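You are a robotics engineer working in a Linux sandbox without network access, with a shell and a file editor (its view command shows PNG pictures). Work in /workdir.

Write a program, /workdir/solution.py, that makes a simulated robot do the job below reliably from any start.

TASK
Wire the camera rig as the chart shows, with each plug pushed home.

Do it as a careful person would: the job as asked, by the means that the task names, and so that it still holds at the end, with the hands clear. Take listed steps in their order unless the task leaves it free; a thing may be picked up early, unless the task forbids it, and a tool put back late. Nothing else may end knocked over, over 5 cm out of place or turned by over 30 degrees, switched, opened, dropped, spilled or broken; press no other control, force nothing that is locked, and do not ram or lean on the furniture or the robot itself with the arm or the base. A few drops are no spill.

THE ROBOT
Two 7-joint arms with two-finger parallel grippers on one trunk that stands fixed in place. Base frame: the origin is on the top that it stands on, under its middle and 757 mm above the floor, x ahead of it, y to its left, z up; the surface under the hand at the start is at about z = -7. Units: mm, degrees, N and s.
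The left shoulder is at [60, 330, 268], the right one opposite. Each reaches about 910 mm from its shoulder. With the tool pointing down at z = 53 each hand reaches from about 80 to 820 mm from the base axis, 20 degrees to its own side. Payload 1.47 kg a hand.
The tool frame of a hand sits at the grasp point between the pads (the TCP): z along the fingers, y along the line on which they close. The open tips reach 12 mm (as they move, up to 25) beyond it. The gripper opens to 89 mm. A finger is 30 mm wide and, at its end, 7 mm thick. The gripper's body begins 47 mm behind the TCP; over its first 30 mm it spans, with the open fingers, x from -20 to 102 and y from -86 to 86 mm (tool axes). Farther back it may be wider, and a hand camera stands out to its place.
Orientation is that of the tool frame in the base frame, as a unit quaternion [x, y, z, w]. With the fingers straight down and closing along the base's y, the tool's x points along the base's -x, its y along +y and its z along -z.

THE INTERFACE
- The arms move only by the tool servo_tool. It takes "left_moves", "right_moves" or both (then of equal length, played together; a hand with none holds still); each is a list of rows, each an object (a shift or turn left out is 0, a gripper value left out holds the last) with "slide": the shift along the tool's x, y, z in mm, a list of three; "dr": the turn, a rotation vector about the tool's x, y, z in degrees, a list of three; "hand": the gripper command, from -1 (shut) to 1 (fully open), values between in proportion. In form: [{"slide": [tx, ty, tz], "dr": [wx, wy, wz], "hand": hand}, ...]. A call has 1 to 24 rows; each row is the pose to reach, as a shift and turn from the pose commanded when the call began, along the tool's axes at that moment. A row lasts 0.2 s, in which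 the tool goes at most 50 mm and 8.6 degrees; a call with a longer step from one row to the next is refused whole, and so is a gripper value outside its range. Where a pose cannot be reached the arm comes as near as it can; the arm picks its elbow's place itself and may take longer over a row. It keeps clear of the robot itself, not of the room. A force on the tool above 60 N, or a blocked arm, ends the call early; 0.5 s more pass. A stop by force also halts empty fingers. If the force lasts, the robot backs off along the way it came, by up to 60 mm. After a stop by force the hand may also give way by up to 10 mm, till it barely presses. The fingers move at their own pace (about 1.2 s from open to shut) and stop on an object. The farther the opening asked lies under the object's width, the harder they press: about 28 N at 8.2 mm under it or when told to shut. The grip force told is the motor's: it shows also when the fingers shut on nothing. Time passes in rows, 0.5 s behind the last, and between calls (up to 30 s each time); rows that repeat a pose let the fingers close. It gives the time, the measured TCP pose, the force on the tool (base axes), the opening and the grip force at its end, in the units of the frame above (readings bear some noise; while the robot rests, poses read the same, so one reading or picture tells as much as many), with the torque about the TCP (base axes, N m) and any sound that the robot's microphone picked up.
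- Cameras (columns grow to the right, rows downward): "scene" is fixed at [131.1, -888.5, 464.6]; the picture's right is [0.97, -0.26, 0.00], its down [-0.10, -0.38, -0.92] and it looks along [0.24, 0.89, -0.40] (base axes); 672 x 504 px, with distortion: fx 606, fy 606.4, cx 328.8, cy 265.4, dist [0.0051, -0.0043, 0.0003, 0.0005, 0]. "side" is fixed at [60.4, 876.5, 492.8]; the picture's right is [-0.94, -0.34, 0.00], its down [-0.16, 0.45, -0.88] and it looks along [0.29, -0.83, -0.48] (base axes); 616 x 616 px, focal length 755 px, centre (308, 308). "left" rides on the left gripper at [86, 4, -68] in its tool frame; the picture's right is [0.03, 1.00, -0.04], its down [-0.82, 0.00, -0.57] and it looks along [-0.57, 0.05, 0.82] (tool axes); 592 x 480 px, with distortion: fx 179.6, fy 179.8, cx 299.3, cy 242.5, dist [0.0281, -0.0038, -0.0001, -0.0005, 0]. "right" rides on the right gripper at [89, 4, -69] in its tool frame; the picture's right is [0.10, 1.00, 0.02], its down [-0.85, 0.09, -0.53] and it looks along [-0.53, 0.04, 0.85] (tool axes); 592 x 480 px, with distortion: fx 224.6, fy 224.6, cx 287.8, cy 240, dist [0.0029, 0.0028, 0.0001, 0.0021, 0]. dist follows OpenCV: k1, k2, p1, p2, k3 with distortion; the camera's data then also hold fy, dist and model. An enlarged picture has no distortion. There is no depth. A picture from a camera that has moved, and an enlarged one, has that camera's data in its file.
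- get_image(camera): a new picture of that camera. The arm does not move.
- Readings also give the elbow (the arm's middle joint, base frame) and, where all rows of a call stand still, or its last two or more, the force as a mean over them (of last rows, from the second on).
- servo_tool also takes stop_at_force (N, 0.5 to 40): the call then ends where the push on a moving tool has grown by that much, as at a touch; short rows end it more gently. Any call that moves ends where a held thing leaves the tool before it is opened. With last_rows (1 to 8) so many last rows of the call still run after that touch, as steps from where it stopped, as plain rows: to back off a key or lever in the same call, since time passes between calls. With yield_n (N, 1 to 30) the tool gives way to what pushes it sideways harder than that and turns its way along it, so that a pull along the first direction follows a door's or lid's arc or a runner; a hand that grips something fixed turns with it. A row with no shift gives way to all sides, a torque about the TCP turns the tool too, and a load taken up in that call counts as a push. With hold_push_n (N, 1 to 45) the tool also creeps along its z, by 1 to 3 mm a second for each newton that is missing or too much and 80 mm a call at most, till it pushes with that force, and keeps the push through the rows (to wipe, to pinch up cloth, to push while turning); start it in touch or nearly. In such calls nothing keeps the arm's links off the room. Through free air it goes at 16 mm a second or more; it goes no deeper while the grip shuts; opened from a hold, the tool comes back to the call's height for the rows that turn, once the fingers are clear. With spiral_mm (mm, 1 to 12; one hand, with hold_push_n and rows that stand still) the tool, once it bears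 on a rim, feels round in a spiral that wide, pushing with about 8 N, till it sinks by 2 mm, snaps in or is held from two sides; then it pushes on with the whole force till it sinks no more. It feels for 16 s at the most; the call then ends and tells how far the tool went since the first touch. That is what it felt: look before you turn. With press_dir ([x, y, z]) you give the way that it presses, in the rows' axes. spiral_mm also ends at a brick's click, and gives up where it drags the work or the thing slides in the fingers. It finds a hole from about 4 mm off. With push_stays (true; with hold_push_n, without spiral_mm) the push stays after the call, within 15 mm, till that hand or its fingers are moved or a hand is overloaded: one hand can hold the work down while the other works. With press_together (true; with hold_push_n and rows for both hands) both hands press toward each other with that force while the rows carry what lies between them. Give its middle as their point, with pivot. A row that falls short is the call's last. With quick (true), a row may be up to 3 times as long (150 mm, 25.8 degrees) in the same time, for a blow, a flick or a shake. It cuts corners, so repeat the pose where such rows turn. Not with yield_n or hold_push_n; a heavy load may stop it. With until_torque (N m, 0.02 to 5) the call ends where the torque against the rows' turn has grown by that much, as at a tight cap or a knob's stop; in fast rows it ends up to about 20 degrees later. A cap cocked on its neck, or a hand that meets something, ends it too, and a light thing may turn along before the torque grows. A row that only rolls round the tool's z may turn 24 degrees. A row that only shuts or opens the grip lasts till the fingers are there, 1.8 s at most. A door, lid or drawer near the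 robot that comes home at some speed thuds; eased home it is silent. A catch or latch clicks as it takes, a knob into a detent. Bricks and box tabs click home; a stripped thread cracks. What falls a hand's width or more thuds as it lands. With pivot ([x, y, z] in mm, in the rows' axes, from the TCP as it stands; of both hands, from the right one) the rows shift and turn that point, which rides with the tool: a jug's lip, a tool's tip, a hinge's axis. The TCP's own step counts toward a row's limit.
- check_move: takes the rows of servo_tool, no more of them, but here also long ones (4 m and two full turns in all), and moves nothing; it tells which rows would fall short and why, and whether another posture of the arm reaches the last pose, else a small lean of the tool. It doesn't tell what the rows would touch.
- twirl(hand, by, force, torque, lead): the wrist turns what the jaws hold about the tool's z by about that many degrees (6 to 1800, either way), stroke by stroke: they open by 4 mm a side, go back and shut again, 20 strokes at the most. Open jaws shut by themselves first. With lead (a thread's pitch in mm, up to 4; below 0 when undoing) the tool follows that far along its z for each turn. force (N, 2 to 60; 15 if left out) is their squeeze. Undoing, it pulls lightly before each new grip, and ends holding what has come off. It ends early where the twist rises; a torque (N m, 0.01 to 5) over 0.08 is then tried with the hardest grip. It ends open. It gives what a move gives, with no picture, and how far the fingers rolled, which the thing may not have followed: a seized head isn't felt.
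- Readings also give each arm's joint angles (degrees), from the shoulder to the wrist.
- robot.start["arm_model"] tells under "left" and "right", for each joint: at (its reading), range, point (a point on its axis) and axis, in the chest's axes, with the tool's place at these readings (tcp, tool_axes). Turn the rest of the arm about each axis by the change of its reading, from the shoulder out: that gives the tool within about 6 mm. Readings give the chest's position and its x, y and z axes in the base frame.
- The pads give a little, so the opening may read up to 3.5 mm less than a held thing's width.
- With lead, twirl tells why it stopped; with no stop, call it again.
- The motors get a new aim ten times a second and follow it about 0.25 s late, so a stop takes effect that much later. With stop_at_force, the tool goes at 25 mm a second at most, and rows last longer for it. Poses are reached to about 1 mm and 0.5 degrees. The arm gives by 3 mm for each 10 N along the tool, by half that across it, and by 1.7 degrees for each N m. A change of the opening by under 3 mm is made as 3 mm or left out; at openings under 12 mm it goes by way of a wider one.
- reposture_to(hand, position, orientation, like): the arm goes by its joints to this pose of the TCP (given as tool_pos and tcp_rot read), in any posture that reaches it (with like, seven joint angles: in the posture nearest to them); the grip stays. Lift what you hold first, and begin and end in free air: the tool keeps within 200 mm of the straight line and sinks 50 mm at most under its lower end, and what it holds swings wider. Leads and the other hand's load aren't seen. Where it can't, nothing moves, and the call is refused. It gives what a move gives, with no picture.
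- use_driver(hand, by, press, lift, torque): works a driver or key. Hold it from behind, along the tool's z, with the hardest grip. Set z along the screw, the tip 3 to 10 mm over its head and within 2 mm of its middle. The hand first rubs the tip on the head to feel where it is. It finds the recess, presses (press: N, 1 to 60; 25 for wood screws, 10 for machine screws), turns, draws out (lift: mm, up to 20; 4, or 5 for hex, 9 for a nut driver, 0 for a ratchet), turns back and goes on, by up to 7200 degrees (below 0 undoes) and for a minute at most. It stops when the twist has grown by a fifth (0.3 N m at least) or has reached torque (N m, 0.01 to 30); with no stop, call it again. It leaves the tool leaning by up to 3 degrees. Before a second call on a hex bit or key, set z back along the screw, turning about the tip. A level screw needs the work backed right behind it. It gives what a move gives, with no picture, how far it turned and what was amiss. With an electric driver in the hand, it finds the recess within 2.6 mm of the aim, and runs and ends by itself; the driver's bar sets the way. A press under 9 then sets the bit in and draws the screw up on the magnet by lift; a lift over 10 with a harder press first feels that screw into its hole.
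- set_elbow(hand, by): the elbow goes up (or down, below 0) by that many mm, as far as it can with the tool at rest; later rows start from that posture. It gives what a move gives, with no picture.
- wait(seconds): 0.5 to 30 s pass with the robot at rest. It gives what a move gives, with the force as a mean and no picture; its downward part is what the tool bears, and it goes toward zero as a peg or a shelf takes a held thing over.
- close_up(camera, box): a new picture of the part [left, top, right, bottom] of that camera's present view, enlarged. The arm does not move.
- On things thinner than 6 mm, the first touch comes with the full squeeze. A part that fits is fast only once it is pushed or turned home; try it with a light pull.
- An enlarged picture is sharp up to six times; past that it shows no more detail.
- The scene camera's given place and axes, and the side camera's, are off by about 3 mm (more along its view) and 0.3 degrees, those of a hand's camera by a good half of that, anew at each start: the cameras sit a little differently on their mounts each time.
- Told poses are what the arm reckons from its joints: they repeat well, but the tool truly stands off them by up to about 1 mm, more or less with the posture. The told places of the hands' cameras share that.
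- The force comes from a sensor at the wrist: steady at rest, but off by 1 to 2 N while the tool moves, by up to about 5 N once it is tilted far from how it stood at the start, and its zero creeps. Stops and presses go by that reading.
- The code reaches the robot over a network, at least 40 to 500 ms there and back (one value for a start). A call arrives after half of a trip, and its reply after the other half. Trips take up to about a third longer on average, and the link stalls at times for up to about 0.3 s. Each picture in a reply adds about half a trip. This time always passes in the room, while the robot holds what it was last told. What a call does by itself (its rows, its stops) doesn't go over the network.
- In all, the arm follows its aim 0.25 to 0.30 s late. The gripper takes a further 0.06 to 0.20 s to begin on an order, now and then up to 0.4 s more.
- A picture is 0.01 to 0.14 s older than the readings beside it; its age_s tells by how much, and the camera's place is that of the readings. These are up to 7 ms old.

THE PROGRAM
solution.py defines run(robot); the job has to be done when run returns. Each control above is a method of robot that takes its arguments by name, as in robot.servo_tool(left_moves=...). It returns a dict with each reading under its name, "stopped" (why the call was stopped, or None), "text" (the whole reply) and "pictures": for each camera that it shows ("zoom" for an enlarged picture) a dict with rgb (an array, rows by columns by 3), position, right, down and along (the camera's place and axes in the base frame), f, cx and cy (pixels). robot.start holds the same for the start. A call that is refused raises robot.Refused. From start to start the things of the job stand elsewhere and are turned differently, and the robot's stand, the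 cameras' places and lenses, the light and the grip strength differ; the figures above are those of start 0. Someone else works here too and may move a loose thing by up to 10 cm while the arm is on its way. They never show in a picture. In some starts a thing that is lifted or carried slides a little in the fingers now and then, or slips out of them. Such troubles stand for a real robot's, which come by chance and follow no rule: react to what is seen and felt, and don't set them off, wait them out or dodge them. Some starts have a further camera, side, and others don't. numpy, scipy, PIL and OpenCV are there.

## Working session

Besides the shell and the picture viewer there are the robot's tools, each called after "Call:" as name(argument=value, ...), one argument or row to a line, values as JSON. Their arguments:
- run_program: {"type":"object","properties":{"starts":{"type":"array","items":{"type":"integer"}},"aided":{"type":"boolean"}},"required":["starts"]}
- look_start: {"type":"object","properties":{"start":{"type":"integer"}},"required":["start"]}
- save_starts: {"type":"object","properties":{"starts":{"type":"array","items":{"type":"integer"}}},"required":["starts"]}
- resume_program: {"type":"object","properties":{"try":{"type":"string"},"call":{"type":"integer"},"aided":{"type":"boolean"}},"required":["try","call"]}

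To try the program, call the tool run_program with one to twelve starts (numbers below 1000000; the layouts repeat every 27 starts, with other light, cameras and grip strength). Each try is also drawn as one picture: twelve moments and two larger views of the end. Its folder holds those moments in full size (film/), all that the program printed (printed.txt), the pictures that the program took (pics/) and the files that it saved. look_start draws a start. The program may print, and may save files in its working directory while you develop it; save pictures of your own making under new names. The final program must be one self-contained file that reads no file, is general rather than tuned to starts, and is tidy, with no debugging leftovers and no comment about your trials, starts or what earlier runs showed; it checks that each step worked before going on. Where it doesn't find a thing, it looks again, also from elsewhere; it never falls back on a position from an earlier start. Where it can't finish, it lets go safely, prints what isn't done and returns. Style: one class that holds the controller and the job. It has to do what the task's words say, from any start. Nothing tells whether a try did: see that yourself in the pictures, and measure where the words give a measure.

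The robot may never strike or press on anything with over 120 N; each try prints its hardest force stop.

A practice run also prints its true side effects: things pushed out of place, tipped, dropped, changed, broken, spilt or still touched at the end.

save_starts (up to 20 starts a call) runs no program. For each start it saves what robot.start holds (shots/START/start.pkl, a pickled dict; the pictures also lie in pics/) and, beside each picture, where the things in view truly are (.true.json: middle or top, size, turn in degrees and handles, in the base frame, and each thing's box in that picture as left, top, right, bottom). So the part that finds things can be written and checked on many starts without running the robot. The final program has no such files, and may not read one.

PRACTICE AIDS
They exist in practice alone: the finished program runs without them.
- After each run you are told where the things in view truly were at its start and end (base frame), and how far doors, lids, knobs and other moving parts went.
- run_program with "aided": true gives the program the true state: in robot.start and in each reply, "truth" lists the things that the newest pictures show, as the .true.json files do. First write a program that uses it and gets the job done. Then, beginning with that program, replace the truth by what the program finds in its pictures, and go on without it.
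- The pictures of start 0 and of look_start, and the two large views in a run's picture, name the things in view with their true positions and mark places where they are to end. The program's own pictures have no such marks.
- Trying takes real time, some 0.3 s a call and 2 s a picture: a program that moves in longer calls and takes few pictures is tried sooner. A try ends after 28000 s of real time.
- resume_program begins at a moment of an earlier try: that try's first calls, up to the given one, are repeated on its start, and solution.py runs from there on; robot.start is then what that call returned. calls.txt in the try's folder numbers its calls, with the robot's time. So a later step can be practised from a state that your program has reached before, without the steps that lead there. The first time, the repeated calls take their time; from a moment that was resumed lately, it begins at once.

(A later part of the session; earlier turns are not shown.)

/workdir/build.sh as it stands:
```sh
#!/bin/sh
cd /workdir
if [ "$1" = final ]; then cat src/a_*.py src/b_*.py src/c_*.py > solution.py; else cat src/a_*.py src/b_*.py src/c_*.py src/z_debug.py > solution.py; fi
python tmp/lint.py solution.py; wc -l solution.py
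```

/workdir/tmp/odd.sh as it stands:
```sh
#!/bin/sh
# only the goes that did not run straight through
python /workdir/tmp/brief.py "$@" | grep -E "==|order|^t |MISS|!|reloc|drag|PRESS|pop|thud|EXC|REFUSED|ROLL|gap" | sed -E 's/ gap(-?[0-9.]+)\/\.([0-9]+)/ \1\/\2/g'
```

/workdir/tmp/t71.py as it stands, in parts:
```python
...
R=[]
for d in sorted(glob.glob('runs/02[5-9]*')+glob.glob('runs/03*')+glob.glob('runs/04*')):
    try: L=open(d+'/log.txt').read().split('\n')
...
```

Call:
run_program(
  starts=[930410,252639,584740,655755,585934,575459,830313,15725,420835,564990,677041,472086],
)

```text
start 930410: the program ran to its end; ended at 908 s after 487 calls; force stops 0; side effects: none; picture: runs/051_start930410/film.png
truly, at the start (base frame, mm): red lead middle [256.0, 215.0, -6.0]; red plug middle [391.0, 237.0, -2.0], turned -111.0 degrees; red plug middle [377.0, 151.0, -2.0], turned -102.0 degrees; blue lead middle [275.0, 332.0, -6.0]; blue plug middle [381.0, 380.0, -2.0], turned -51.0 degrees; blue plug middle [402.0, 308.0, -2.0], turned -91.0 degrees; black lead middle [320.0, -39.0, -5.0]; black plug middle [395.0, 78.0, -2.0], turned -54.0 degrees; black plug middle [451.0, -35.0, -2.0], turned -48.0 degrees; green lead middle [328.0, -165.0, -6.0]; green plug middle [417.0, -270.0, -2.0], turned -139.0 degrees; green plug middle [419.0, -219.0, -2.0], turned -152.0 degrees; white lead middle [302.0, -49.0, -5.0]; white plug middle [423.0, -134.0, -2.0], turned -121.0 degrees; white plug middle [410.0, -34.0, -2.0], turned -106.0 degrees; yellow lead middle [257.0, -430.0, -6.0]
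truly, at the end (base frame, mm): red lead middle [388.0, 229.0, 10.0]; red plug middle [500.0, 371.0, 24.0], turned -93.0 degrees; red plug middle [485.0, 88.0, 24.0], turned -93.0 degrees; blue lead middle [371.0, 170.0, 7.0]; blue plug middle [485.0, 277.0, 24.0], turned -93.0 degrees; blue plug middle [473.0, 46.0, 24.0], turned -94.0 degrees; black lead middle [361.0, 103.0, 6.0]; black plug middle [480.0, 181.0, 24.0], turned -93.0 degrees; black plug middle [471.0, 3.0, 24.0], turned -93.0 degrees; green lead middle [353.0, -138.0, 4.0]; green plug middle [461.0, -218.0, 24.0], turned -93.0 degrees; green plug middle [470.0, -39.0, 24.0], turned -92.0 degrees; white lead middle [353.0, -183.0, 8.0]; white plug middle [454.0, -312.0, 24.0], turned -94.0 degrees; white plug middle [466.0, -82.0, 24.0], turned -92.0 degrees; yellow lead middle [359.0, -260.0, 10.0]
All twelve plugs are home.

start 252639: the program ran to its end; ended at 993 s after 490 calls; force stops 0; side effects: none; picture: runs/051_start252639/film.png
truly, at the start (base frame, mm): red lead middle [125.0, 148.0, -4.0]; red plug middle [199.0, 220.0, -1.0], turned -83.0 degrees; red plug middle [258.0, 219.0, -1.0], turned -50.0 degrees; blue lead middle [233.0, 322.0, -4.0]; blue plug middle [257.0, 426.0, -1.0], turned -43.0 degrees; blue plug middle [336.0, 420.0, -1.0], turned -28.0 degrees; black lead middle [190.0, -6.0, -4.0]; black plug middle [287.0, 83.0, -1.0], turned -42.0 degrees; black plug middle [290.0, 36.0, -1.0], turned -42.0 degrees; green lead middle [191.0, -142.0, -3.0]; green plug middle [278.0, -211.0, -1.0], turned -90.0 degrees; green plug middle [341.0, -85.0, -1.0], turned -78.0 degrees; white lead middle [240.0, -98.0, -4.0]; white plug middle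 [368.0, -113.0, -1.0], turned -77.0 degrees; white plug middle [348.0, -27.0, -1.0], turned -77.0 degrees; yellow lead middle [266.0, -340.0, -4.0]
truly, at the end (base frame, mm): red lead middle [299.0, 280.0, 8.0]; red plug middle [393.0, 429.0, 26.0], turned -85.0 degrees; red plug middle [417.0, 145.0, 26.0], turned -86.0 degrees; blue lead middle [292.0, 213.0, 9.0]; blue plug middle [391.0, 334.0, 26.0], turned -85.0 degrees; blue plug middle [410.0, 103.0, 26.0], turned -86.0 degrees; black lead middle [333.0, 129.0, 23.0]; black plug middle [399.0, 238.0, 26.0], turned -82.0 degrees; black plug middle [413.0, 61.0, 26.0], turned -85.0 degrees; green lead middle [309.0, -81.0, 7.0]; green plug middle [432.0, -159.0, 26.0], turned -86.0 degrees; green plug middle [418.0, 19.0, 26.0], turned -85.0 degrees; white lead middle [321.0, -144.0, 8.0]; white plug middle [438.0, -254.0, 25.0], turned -87.0 degrees; white plug middle [420.0, -23.0, 26.0], turned -85.0 degrees; yellow lead middle [338.0, -213.0, 10.0]
All twelve plugs are home.

start 584740: the program ran to its end; ended at 971 s after 436 calls; force stops 0; side effects: none; picture: runs/051_start584740/film.png
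truly, at the start (base frame, mm): red lead middle [284.0, 178.0, 2.0]; red plug middle [421.0, 158.0, 6.0], turned -116.0 degrees; red plug middle [382.0, 79.0, 6.0], turned -115.0 degrees; blue lead middle [300.0, 252.0, 4.0]; blue plug middle [332.0, 400.0, 6.0], turned -21.0 degrees; blue plug middle [409.0, 292.0, 6.0], turned -28.0 degrees; black lead middle [288.0, 98.0, 3.0]; black plug middle [411.0, 118.0, 6.0], turned -103.0 degrees; black plug middle [404.0, 28.0, 6.0], turned -102.0 degrees; green lead middle [226.0, -210.0, 4.0]; green plug middle [338.0, -259.0, 6.0], turned -90.0 degrees; green plug middle [358.0, -144.0, 6.0], turned -70.0 degrees; white lead middle [268.0, -7.0, 2.0]; white plug middle [350.0, -102.0, 6.0], turned -110.0 degrees; white plug middle [385.0, -44.0, 6.0], turned -141.0 degrees; yellow lead middle [232.0, -228.0, 2.0]
truly, at the end (base frame, mm): red lead middle [419.0, 220.0, 19.0]; red plug middle [528.0, 377.0, 33.0], turned -98.0 degrees; red plug middle [488.0, 98.0, 33.0], turned -98.0 degrees; blue lead middle [377.0, 184.0, 18.0]; blue plug middle [503.0, 283.0, 33.0], turned -94.0 degrees; blue plug middle [470.0, 57.0, 34.0], turned -98.0 degrees; black lead middle [367.0, 134.0, 14.0]; black plug middle [490.0, 191.0, 32.0], turned -99.0 degrees; black plug middle [465.0, 15.0, 33.0], turned -101.0 degrees; green lead middle [334.0, -119.0, 13.0]; green plug middle [435.0, -206.0, 33.0], turned -97.0 degrees; green plug middle [461.0, -30.0, 33.0], turned -97.0 degrees; white lead middle [330.0, -159.0, 17.0]; white plug middle [420.0, -298.0, 33.0], turned -101.0 degrees; white plug middle [451.0, -72.0, 33.0], turned -97.0 degrees; yellow lead middle [330.0, -237.0, 15.0]
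All twelve plugs are home.

start 655755: the program ran to its end; ended at 1019 s after 485 calls; force stops 0; side effects: none; picture: runs/051_start655755/film.png
truly, at the start (base frame, mm): red lead middle [207.0, 88.0, -5.0]; red plug middle [351.0, 93.0, -1.0], turned -102.0 degrees; red plug middle [323.0, 57.0, -1.0], turned -85.0 degrees; blue lead middle [176.0, 206.0, -5.0]; blue plug middle [286.0, 285.0, -1.0], turned -73.0 degrees; blue plug middle [279.0, 234.0, -1.0], turned -44.0 degrees; black lead middle [256.0, -94.0, -5.0]; black plug middle [373.0, -72.0, -1.0], turned -96.0 degrees; black plug middle [378.0, -91.0, -1.0], turned -75.0 degrees; green lead middle [303.0, -322.0, -5.0]; green plug middle [430.0, -327.0, -1.0], turned -116.0 degrees; green plug middle [398.0, -243.0, -1.0], turned -56.0 degrees; white lead middle [305.0, -176.0, -5.0]; white plug middle [432.0, -204.0, -1.0], turned -83.0 degrees; white plug middle [421.0, -117.0, -1.0], turned -83.0 degrees; yellow lead middle [361.0, -515.0, -5.0]
truly, at the end (base frame, mm): red lead middle [324.0, 145.0, 9.0]; red plug middle [393.0, 309.0, 26.0], turned -76.0 degrees; red plug middle [464.0, 37.0, 26.0], turned -76.0 degrees; blue lead middle [339.0, 123.0, 7.0]; blue plug middle [407.0, 215.0, 26.0], turned -76.0 degrees; blue plug middle [462.0, -6.0, 26.0], turned -81.0 degrees; black lead middle [339.0, 9.0, 7.0]; black plug middle [430.0, 123.0, 26.0], turned -75.0 degrees; black plug middle [474.0, -50.0, 25.0], turned -75.0 degrees; green lead middle [411.0, -232.0, 9.0]; green plug middle [531.0, -264.0, 26.0], turned -76.0 degrees; green plug middle [488.0, -92.0, 26.0], turned -74.0 degrees; white lead middle [422.0, -265.0, 8.0]; white plug middle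 [554.0, -356.0, 26.0], turned -77.0 degrees; white plug middle [497.0, -134.0, 26.0], turned -76.0 degrees; yellow lead middle [446.0, -334.0, 13.0]
All twelve plugs are home.

start 585934: the program ran to its end; ended at 968 s after 497 calls; force stops 0; side effects: none; picture: runs/051_start585934/film.png
truly, at the start (base frame, mm): red lead middle [223.0, 85.0, -3.0]; red plug middle [342.0, 150.0, 1.0], turned -87.0 degrees; red plug middle [350.0, 101.0, 1.0], turned -62.0 degrees; blue lead middle [236.0, 257.0, -3.0]; blue plug middle [348.0, 277.0, 1.0], turned -103.0 degrees; blue plug middle [362.0, 196.0, 1.0], turned -105.0 degrees; black lead middle [333.0, -9.0, -2.0]; black plug middle [418.0, 89.0, 1.0], turned -53.0 degrees; black plug middle [476.0, -38.0, 1.0], turned -78.0 degrees; green lead middle [234.0, -141.0, -2.0]; green plug middle [367.0, -127.0, 1.0], turned -57.0 degrees; green plug middle [327.0, -63.0, 1.0], turned -82.0 degrees; white lead middle [331.0, -40.0, -3.0]; white plug middle [466.0, -63.0, 1.0], turned -75.0 degrees; white plug middle [425.0, 28.0, 1.0], turned -110.0 degrees; yellow lead middle [383.0, -419.0, -3.0]
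truly, at the end (base frame, mm): red lead middle [343.0, 254.0, 14.0]; red plug middle [415.0, 426.0, 27.0], turned -80.0 degrees; red plug middle [465.0, 146.0, 27.0], turned -80.0 degrees; blue lead middle [341.0, 211.0, 8.0]; blue plug middle [422.0, 331.0, 27.0], turned -80.0 degrees; blue plug middle [462.0, 103.0, 26.0], turned -80.0 degrees; black lead middle [340.0, 141.0, 11.0]; black plug middle [439.0, 238.0, 27.0], turned -80.0 degrees; black plug middle [470.0, 61.0, 27.0], turned -80.0 degrees; green lead middle [380.0, -87.0, 9.0]; green plug middle [511.0, -156.0, 27.0], turned -80.0 degrees; green plug middle [479.0, 20.0, 27.0], turned -79.0 degrees; white lead middle [400.0, -158.0, 9.0]; white plug middle [524.0, -249.0, 27.0], turned -82.0 degrees; white plug middle [485.0, -21.0, 27.0], turned -80.0 degrees; yellow lead middle [421.0, -218.0, 13.0]
All twelve plugs are home.

start 575459: the program ran to its end; ended at 1077 s after 533 calls; force stops 0; side effects: none; picture: runs/051_start575459/film.png
truly, at the start (base frame, mm): red lead middle [287.0, 41.0, -4.0]; red plug middle [430.0, 109.0, 0.0], turned -51.0 degrees; red plug middle [362.0, 46.0, 1.0], turned -29.0 degrees; blue lead middle [328.0, 301.0, -4.0]; blue plug middle [467.0, 232.0, 0.0], turned -140.0 degrees; blue plug middle [356.0, 207.0, 0.0], turned -120.0 degrees; black lead middle [336.0, -46.0, -4.0]; black plug middle [445.0, 24.0, 0.0], turned -68.0 degrees; black plug middle [459.0, -48.0, 0.0], turned -89.0 degrees; green lead middle [213.0, -224.0, -2.0]; green plug middle [329.0, -294.0, 0.0], turned -91.0 degrees; green plug middle [340.0, -175.0, 0.0], turned -106.0 degrees; white lead middle [257.0, -160.0, -4.0]; white plug middle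 [365.0, -214.0, 0.0], turned -88.0 degrees; white plug middle [380.0, -101.0, 0.0], turned -53.0 degrees; yellow lead middle [243.0, -330.0, -4.0]
truly, at the end (base frame, mm): red lead middle [409.0, 134.0, 10.0]; red plug middle [538.0, 249.0, 26.0], turned -100.0 degrees; red plug middle [489.0, -31.0, 26.0], turned -100.0 degrees; blue lead middle [385.0, 62.0, 9.0]; blue plug middle [512.0, 158.0, 26.0], turned -100.0 degrees; blue plug middle [471.0, -70.0, 26.0], turned -100.0 degrees; black lead middle [365.0, -10.0, 9.0]; black plug middle [495.0, 64.0, 27.0], turned -99.0 degrees; black plug middle [463.0, -111.0, 26.0], turned -101.0 degrees; green lead middle [333.0, -233.0, 8.0]; green plug middle [427.0, -330.0, 26.0], turned -100.0 degrees; green plug middle [458.0, -154.0, 26.0], turned -99.0 degrees; white lead middle [328.0, -278.0, 9.0]; white plug middle [409.0, -423.0, 27.0], turned -100.0 degrees; white plug middle [449.0, -195.0, 26.0], turned -100.0 degrees; yellow lead middle [322.0, -360.0, 12.0]
All twelve plugs are home.

start 830313: the program ran to its end; ended at 1142 s after 484 calls; force stops 0; side effects: none; picture: runs/051_start830313/film.png
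truly, at the start (base frame, mm): red lead middle [305.0, 376.0, 3.0]; red plug middle [427.0, 344.0, 5.0], turned -124.0 degrees; red plug middle [412.0, 287.0, 5.0], turned -123.0 degrees; blue lead middle [270.0, 411.0, 1.0]; blue plug middle [348.0, 513.0, 4.0], turned -58.0 degrees; blue plug middle [395.0, 439.0, 4.0], turned -58.0 degrees; black lead middle [314.0, 154.0, 1.0]; black plug middle [432.0, 204.0, 5.0], turned -87.0 degrees; black plug middle [437.0, 116.0, 5.0], turned -87.0 degrees; green lead middle [212.0, -21.0, 1.0]; green plug middle [328.0, -30.0, 4.0], turned -85.0 degrees; green plug middle [340.0, 4.0, 4.0], turned -87.0 degrees; white lead middle [306.0, 144.0, 2.0]; white plug middle [392.0, 36.0, 4.0], turned -130.0 degrees; white plug middle [443.0, 174.0, 4.0], turned -101.0 degrees; yellow lead middle [257.0, -302.0, 1.0]
truly, at the end (base frame, mm): red lead middle [375.0, 324.0, 15.0]; red plug middle [477.0, 480.0, 31.0], turned -90.0 degrees; red plug middle [476.0, 194.0, 31.0], turned -90.0 degrees; blue lead middle [362.0, 281.0, 16.0]; blue plug middle [467.0, 385.0, 31.0], turned -91.0 degrees; blue plug middle [466.0, 153.0, 31.0], turned -91.0 degrees; black lead middle [354.0, 208.0, 10.0]; black plug middle [466.0, 290.0, 30.0], turned -90.0 degrees; black plug middle [465.0, 111.0, 30.0], turned -91.0 degrees; green lead middle [350.0, -23.0, 12.0]; green plug middle [465.0, -109.0, 30.0], turned -91.0 degrees; green plug middle [467.0, 69.0, 31.0], turned -90.0 degrees; white lead middle [357.0, -93.0, 15.0]; white plug middle [463.0, -204.0, 31.0], turned -93.0 degrees; white plug middle [465.0, 28.0, 31.0], turned -90.0 degrees; yellow lead middle [367.0, -155.0, 14.0]
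All twelve plugs are home.

start 15725: the program ran to its end; ended at 862 s after 439 calls; force stops 0; side effects: none; picture: runs/051_start15725/film.png
truly, at the start (base frame, mm): red lead middle [315.0, 356.0, 1.0]; red plug middle [440.0, 350.0, 4.0], turned -114.0 degrees; red plug middle [442.0, 301.0, 4.0], turned -97.0 degrees; blue lead middle [364.0, 451.0, 0.0]; blue plug middle [448.0, 542.0, 4.0], turned -60.0 degrees; blue plug middle [504.0, 446.0, 4.0], turned -81.0 degrees; black lead middle [314.0, 206.0, 0.0]; black plug middle [423.0, 247.0, 4.0], turned -99.0 degrees; black plug middle [445.0, 173.0, 4.0], turned -86.0 degrees; green lead middle [201.0, -90.0, 1.0]; green plug middle [320.0, -123.0, 4.0], turned -79.0 degrees; green plug middle [321.0, -68.0, 4.0], turned -113.0 degrees; white lead middle [327.0, 18.0, 0.0]; white plug middle [441.0, -50.0, 4.0], turned -92.0 degrees; white plug middle [439.0, 103.0, 4.0], turned -39.0 degrees; yellow lead middle [210.0, -191.0, 0.0]
truly, at the end (base frame, mm): red lead middle [438.0, 331.0, 15.0]; red plug middle [564.0, 463.0, 31.0], turned -98.0 degrees; red plug middle [524.0, 181.0, 31.0], turned -98.0 degrees; blue lead middle [426.0, 289.0, 15.0]; blue plug middle [540.0, 370.0, 30.0], turned -98.0 degrees; blue plug middle [508.0, 141.0, 30.0], turned -99.0 degrees; black lead middle [401.0, 203.0, 11.0]; black plug middle [527.0, 276.0, 30.0], turned -97.0 degrees; black plug middle [503.0, 99.0, 30.0], turned -99.0 degrees; green lead middle [370.0, -16.0, 12.0]; green plug middle [473.0, -120.0, 30.0], turned -100.0 degrees; green plug middle [498.0, 57.0, 31.0], turned -98.0 degrees; white lead middle [371.0, -75.0, 15.0]; white plug middle [458.0, -214.0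, 31.0], turned -98.0 degrees; white plug middle [490.0, 15.0, 32.0], turned -97.0 degrees; yellow lead middle [368.0, -155.0, 15.0]
All twelve plugs are home.

start 420835: the program ran to its end; ended at 901 s after 406 calls; force stops 0; side effects: none; picture: runs/051_start420835/film.png
truly, at the start (base frame, mm): red lead middle [192.0, 203.0, -7.0]; red plug middle [324.0, 268.0, -3.0], turned -84.0 degrees; red plug middle [311.0, 191.0, -3.0], turned -63.0 degrees; blue lead middle [188.0, 236.0, -6.0]; blue plug middle [254.0, 330.0, -3.0], turned -58.0 degrees; blue plug middle [335.0, 247.0, -3.0], turned -75.0 degrees; black lead middle [158.0, 37.0, -7.0]; black plug middle [250.0, 75.0, -3.0], turned -114.0 degrees; black plug middle [286.0, 56.0, -3.0], turned -56.0 degrees; green lead middle [204.0, -190.0, -6.0]; green plug middle [338.0, -120.0, -3.0], turned -50.0 degrees; green plug middle [203.0, -64.0, -2.0], turned -38.0 degrees; white lead middle [211.0, -65.0, -7.0]; white plug middle [338.0, -86.0, -3.0], turned -79.0 degrees; white plug middle [322.0, 0.0, -3.0], turned -79.0 degrees; yellow lead middle [334.0, -252.0, -7.0]
truly, at the end (base frame, mm): red lead middle [272.0, 254.0, 8.0]; red plug middle [362.0, 409.0, 23.0], turned -83.0 degrees; red plug middle [393.0, 125.0, 23.0], turned -84.0 degrees; blue lead middle [268.0, 190.0, 5.0]; blue plug middle [363.0, 313.0, 23.0], turned -83.0 degrees; blue plug middle [388.0, 84.0, 23.0], turned -87.0 degrees; black lead middle [270.0, 115.0, 7.0]; black plug middle [374.0, 219.0, 23.0], turned -83.0 degrees; black plug middle [394.0, 41.0, 24.0], turned -84.0 degrees; green lead middle [297.0, -108.0, 4.0]; green plug middle [419.0, -178.0, 23.0], turned -85.0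 degrees; green plug middle [400.0, -1.0, 23.0], turned -83.0 degrees; white lead middle [308.0, -168.0, 8.0]; white plug middle [429.0, -273.0, 23.0], turned -84.0 degrees; white plug middle [403.0, -42.0, 24.0], turned -84.0 degrees; yellow lead middle [327.0, -237.0, 6.0]
All twelve plugs are home.

start 564990: the program ran to its end; ended at 937 s after 463 calls; force stops 0; side effects: none; picture: runs/051_start564990/film.png
truly, at the start (base frame, mm): red lead middle [203.0, 124.0, 1.0]; red plug middle [292.0, 178.0, 4.0], turned -100.0 degrees; red plug middle [363.0, 102.0, 4.0], turned -84.0 degrees; blue lead middle [273.0, 391.0, 1.0]; blue plug middle [413.0, 400.0, 4.0], turned -130.0 degrees; blue plug middle [338.0, 268.0, 4.0], turned -128.0 degrees; black lead middle [296.0, 23.0, 1.0]; black plug middle [421.0, 43.0, 4.0], turned -82.0 degrees; black plug middle [377.0, -89.0, 4.0], turned -129.0 degrees; green lead middle [193.0, -196.0, 1.0]; green plug middle [302.0, -176.0, 4.0], turned -75.0 degrees; green plug middle [299.0, -105.0, 5.0], turned -51.0 degrees; white lead middle [293.0, -98.0, 1.0]; white plug middle [420.0, -118.0, 4.0], turned -79.0 degrees; white plug middle [403.0, -32.0, 4.0], turned -79.0 degrees; yellow lead middle [293.0, -287.0, 1.0]
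truly, at the end (base frame, mm): red lead middle [348.0, 243.0, 13.0]; red plug middle [443.0, 390.0, 31.0], turned -85.0 degrees; red plug middle [466.0, 108.0, 31.0], turned -86.0 degrees; blue lead middle [343.0, 169.0, 12.0]; blue plug middle [441.0, 295.0, 30.0], turned -85.0 degrees; blue plug middle [459.0, 65.0, 31.0], turned -86.0 degrees; black lead middle [342.0, 118.0, 14.0]; black plug middle [449.0, 200.0, 31.0], turned -84.0 degrees; black plug middle [462.0, 22.0, 31.0], turned -86.0 degrees; green lead middle [358.0, -117.0, 13.0]; green plug middle [481.0, -198.0, 31.0], turned -86.0 degrees; green plug middle [467.0, -21.0, 31.0], turned -85.0 degrees; white lead middle [369.0, -187.0, 15.0]; white plug middle [486.0, -293.0, 31.0], turned -86.0 degrees; white plug middle [469.0, -63.0, 31.0], turned -85.0 degrees; yellow lead middle [388.0, -248.0, 13.0]
All twelve plugs are home.

start 677041: the program ran to its end; ended at 818 s after 425 calls; force stops 0; side effects: none; picture: runs/051_start677041/film.png
truly, at the start (base frame, mm): red lead middle [261.0, 224.0, 1.0]; red plug middle [391.0, 267.0, 4.0], turned -90.0 degrees; red plug middle [391.0, 180.0, 4.0], turned -90.0 degrees; blue lead middle [220.0, 477.0, 1.0]; blue plug middle [332.0, 535.0, 4.0], turned -77.0 degrees; blue plug middle [346.0, 460.0, 4.0], turned -83.0 degrees; black lead middle [298.0, 158.0, 2.0]; black plug middle [425.0, 209.0, 4.0], turned -98.0 degrees; black plug middle [382.0, 153.0, 4.0], turned -41.0 degrees; green lead middle [290.0, -166.0, 1.0]; green plug middle [443.0, -148.0, 4.0], turned -73.0 degrees; green plug middle [352.0, -79.0, 4.0], turned -66.0 degrees; white lead middle [311.0, 27.0, 1.0]; white plug middle [414.0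, -49.0, 4.0], turned -97.0 degrees; white plug middle [441.0, 55.0, 4.0], turned -114.0 degrees; yellow lead middle [333.0, -311.0, 1.0]
truly, at the end (base frame, mm): red lead middle [338.0, 339.0, 13.0]; red plug middle [426.0, 496.0, 30.0], turned -84.0 degrees; red plug middle [456.0, 210.0, 30.0], turned -84.0 degrees; blue lead middle [331.0, 274.0, 15.0]; blue plug middle [425.0, 401.0, 31.0], turned -84.0 degrees; blue plug middle [451.0, 169.0, 30.0], turned -86.0 degrees; black lead middle [334.0, 204.0, 12.0]; black plug middle [437.0, 306.0, 30.0], turned -84.0 degrees; black plug middle [455.0, 128.0, 30.0], turned -85.0 degrees; green lead middle [355.0, -12.0, 12.0]; green plug middle [480.0, -91.0, 30.0], turned -85.0 degrees; green plug middle [461.0, 87.0, 30.0], turned -83.0 degrees; white lead middle [370.0, -83.0, 14.0]; white plug middle [488.0, -186.0, 30.0], turned -84.0 degrees; white plug middle [464.0, 47.0, 30.0], turned -84.0 degrees; yellow lead middle [388.0, -145.0, 16.0]
All twelve plugs are home.

start 472086: the program ran to its end; ended at 853 s after 458 calls; force stops 0; side effects: none; picture: runs/051_start472086/film.png
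truly, at the start (base frame, mm): red lead middle [189.0, 122.0, 1.0]; red plug middle [321.0, 183.0, 5.0], turned -76.0 degrees; red plug middle [311.0, 99.0, 5.0], turned -63.0 degrees; blue lead middle [222.0, 375.0, 1.0]; blue plug middle [345.0, 422.0, 5.0], turned -110.0 degrees; blue plug middle [306.0, 236.0, 5.0], turned -145.0 degrees; black lead middle [256.0, 108.0, 2.0]; black plug middle [402.0, 135.0, 5.0], turned -97.0 degrees; black plug middle [341.0, 24.0, 5.0], turned -119.0 degrees; green lead middle [213.0, -218.0, 2.0]; green plug middle [351.0, -171.0, 5.0], turned -51.0 degrees; green plug middle [240.0, -88.0, 5.0], turned -49.0 degrees; white lead middle [307.0, -192.0, 1.0]; white plug middle [436.0, -204.0, 5.0], turned -76.0 degrees; white plug middle [414.0, -119.0, 5.0], turned -76.0 degrees; yellow lead middle [223.0, -354.0, 1.0]
truly, at the end (base frame, mm): red lead middle [317.0, 198.0, 13.0]; red plug middle [404.0, 350.0, 31.0], turned -83.0 degrees; red plug middle [441.0, 68.0, 31.0], turned -83.0 degrees; blue lead middle [314.0, 125.0, 14.0]; blue plug middle [406.0, 254.0, 31.0], turned -82.0 degrees; blue plug middle [436.0, 25.0, 30.0], turned -84.0 degrees; black lead middle [317.0, 50.0, 13.0]; black plug middle [419.0, 160.0, 31.0], turned -82.0 degrees; black plug middle [442.0, -17.0, 31.0], turned -83.0 degrees; green lead middle [346.0, -170.0, 13.0]; green plug middle [472.0, -236.0, 31.0], turned -83.0 degrees; green plug middle [449.0, -59.0, 31.0], turned -82.0 degrees; white lead middle [360.0, -228.0, 16.0]; white plug middle [481.0, -331.0, 32.0], turned -83.0 degrees; white plug middle [453.0, -101.0, 31.0], turned -83.0 degrees; yellow lead middle [379.0, -297.0, 15.0]
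All twelve plugs are home.
```

```bash
cd /workdir && ./build.sh final && cmp solution.py tmp/final_050.py && echo same; ls runs | tail -3; sed -i "s#glob.glob('runs/02\[5-9\]\*')+glob.glob('runs/03\*')+glob.glob('runs/04\*')#glob.glob('runs/049*')+glob.glob('runs/05*')#" tmp/t71.py && python tmp/t71.py; for r in 050 051; do echo $r; awk '{t=$2; if($4=="servo_tool"){n++} else {if(n>18) print $1-n, $1, n, t; n=0}}' runs/${r}_start930410/calls.txt; done; tmp/odd.sh runs/051_start930410 | sed -E 's/( -?[0-9.]+\/[0-9]+){7,}//' | cut -c1-170
```

```text
1614 solution.py
same
051_start677041
051_start830313
051_start930410
red 28 fail 0 spiral 6 depth at 7N [ 7.   9.1 10.6 11.4 17.4 19.6] maxF [10. 17. 22. 24. 26.] steps [15.   18.   18.19 19.  ]
blue 28 fail 0 spiral 26 depth at 7N [6.7 6.7 6.7 6.7 6.7 6.7] maxF [ 5. 15. 17. 18. 19.] steps [ 9. 11. 11. 11.]
black 28 fail 0 spiral 19 depth at 7N [ 2.7  3.2  4.4  5.3  5.6 10.2] maxF [ 2. 15. 20. 21. 22.] steps [10. 11. 12. 12.]
green 28 fail 0 spiral 22 depth at 7N [ 6.8  6.9  7.   7.3  8.1 10.4] maxF [ 1. 14. 20. 21. 21.] steps [ 9.5 11.3 12.  12. ]
white 29 fail 1 spiral 28 depth at 7N [4.3 4.3 4.3 4.3 4.3 4.3] maxF [ 2. 16. 21. 30. 42.] steps [10.   12.2  17.52 36.  ]
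yellow 28 fail 0 spiral 15 depth at 7N [6.7 7.  7.8 8.  8.5 9.1] maxF [ 8. 17. 21. 22. 22.] steps [10. 12. 12. 12.]
runs/051_start930410 252 USB 2 -3.36 True 36 [ -0.7   3.5  -0.8 -42.3   3.3   4. ] -3, 21, 36, 130, -22, 34, -128
050
051
253 291 38 538.1
== runs/051_start930410
< choose_order [black, green, blue, white, red, yellow]
91 gre(418,-219,-61) 1.30>LAN R-cord-reloc
106 gre(416,-270,-47) 1.31>NETWORK c.82 R H(-0,1,-4).92 !reach P(5,0,1) snap
241 whi(387,-19,40) 1.28>USB 2 c.84 L23@0 R H(-1,2,-3).73 P(0,2,1) !FORCE !push H(0,0,-0).71 P(1,-1,0) snap
341 red(388,244,4) 1.18>STOP BUT c.53 MISS
348 red(388,244,5) 1.19>STOP BUT L2@0 L-cord-out-drag
361 red(386,236,39) 1.34>STOP BUT L7@0 L-cord-reloc
434 yel(383,-435,-67) 1.24>LOAD CEL c.88 L2@0 R H(0,0,-1).00 P(5,0,0) snap
t 908 ])} real 1473 cpu 19
```

```bash
cd /workdir && cmp solution.py tmp/final_050.py && echo same && wc -l solution.py && grep -n "open(\|pickle\|imwrite\|truth" solution.py | head; ls runs | tail -30
```

```text
same
1614 solution.py
046_start5166
047_start5166
048_start5166
049_start422
049_start5151
049_start5166
050_start145932
050_start319186
050_start433022
050_start440654
050_start531500
050_start532363
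050_start556933
050_start640875
050_start757686
050_start802955
050_start824941
050_start930410
051_start15725
051_start252639
051_start420835
051_start472086
051_start564990
051_start575459
051_start584740
051_start585934
051_start655755
051_start677041
051_start830313
051_start930410
```

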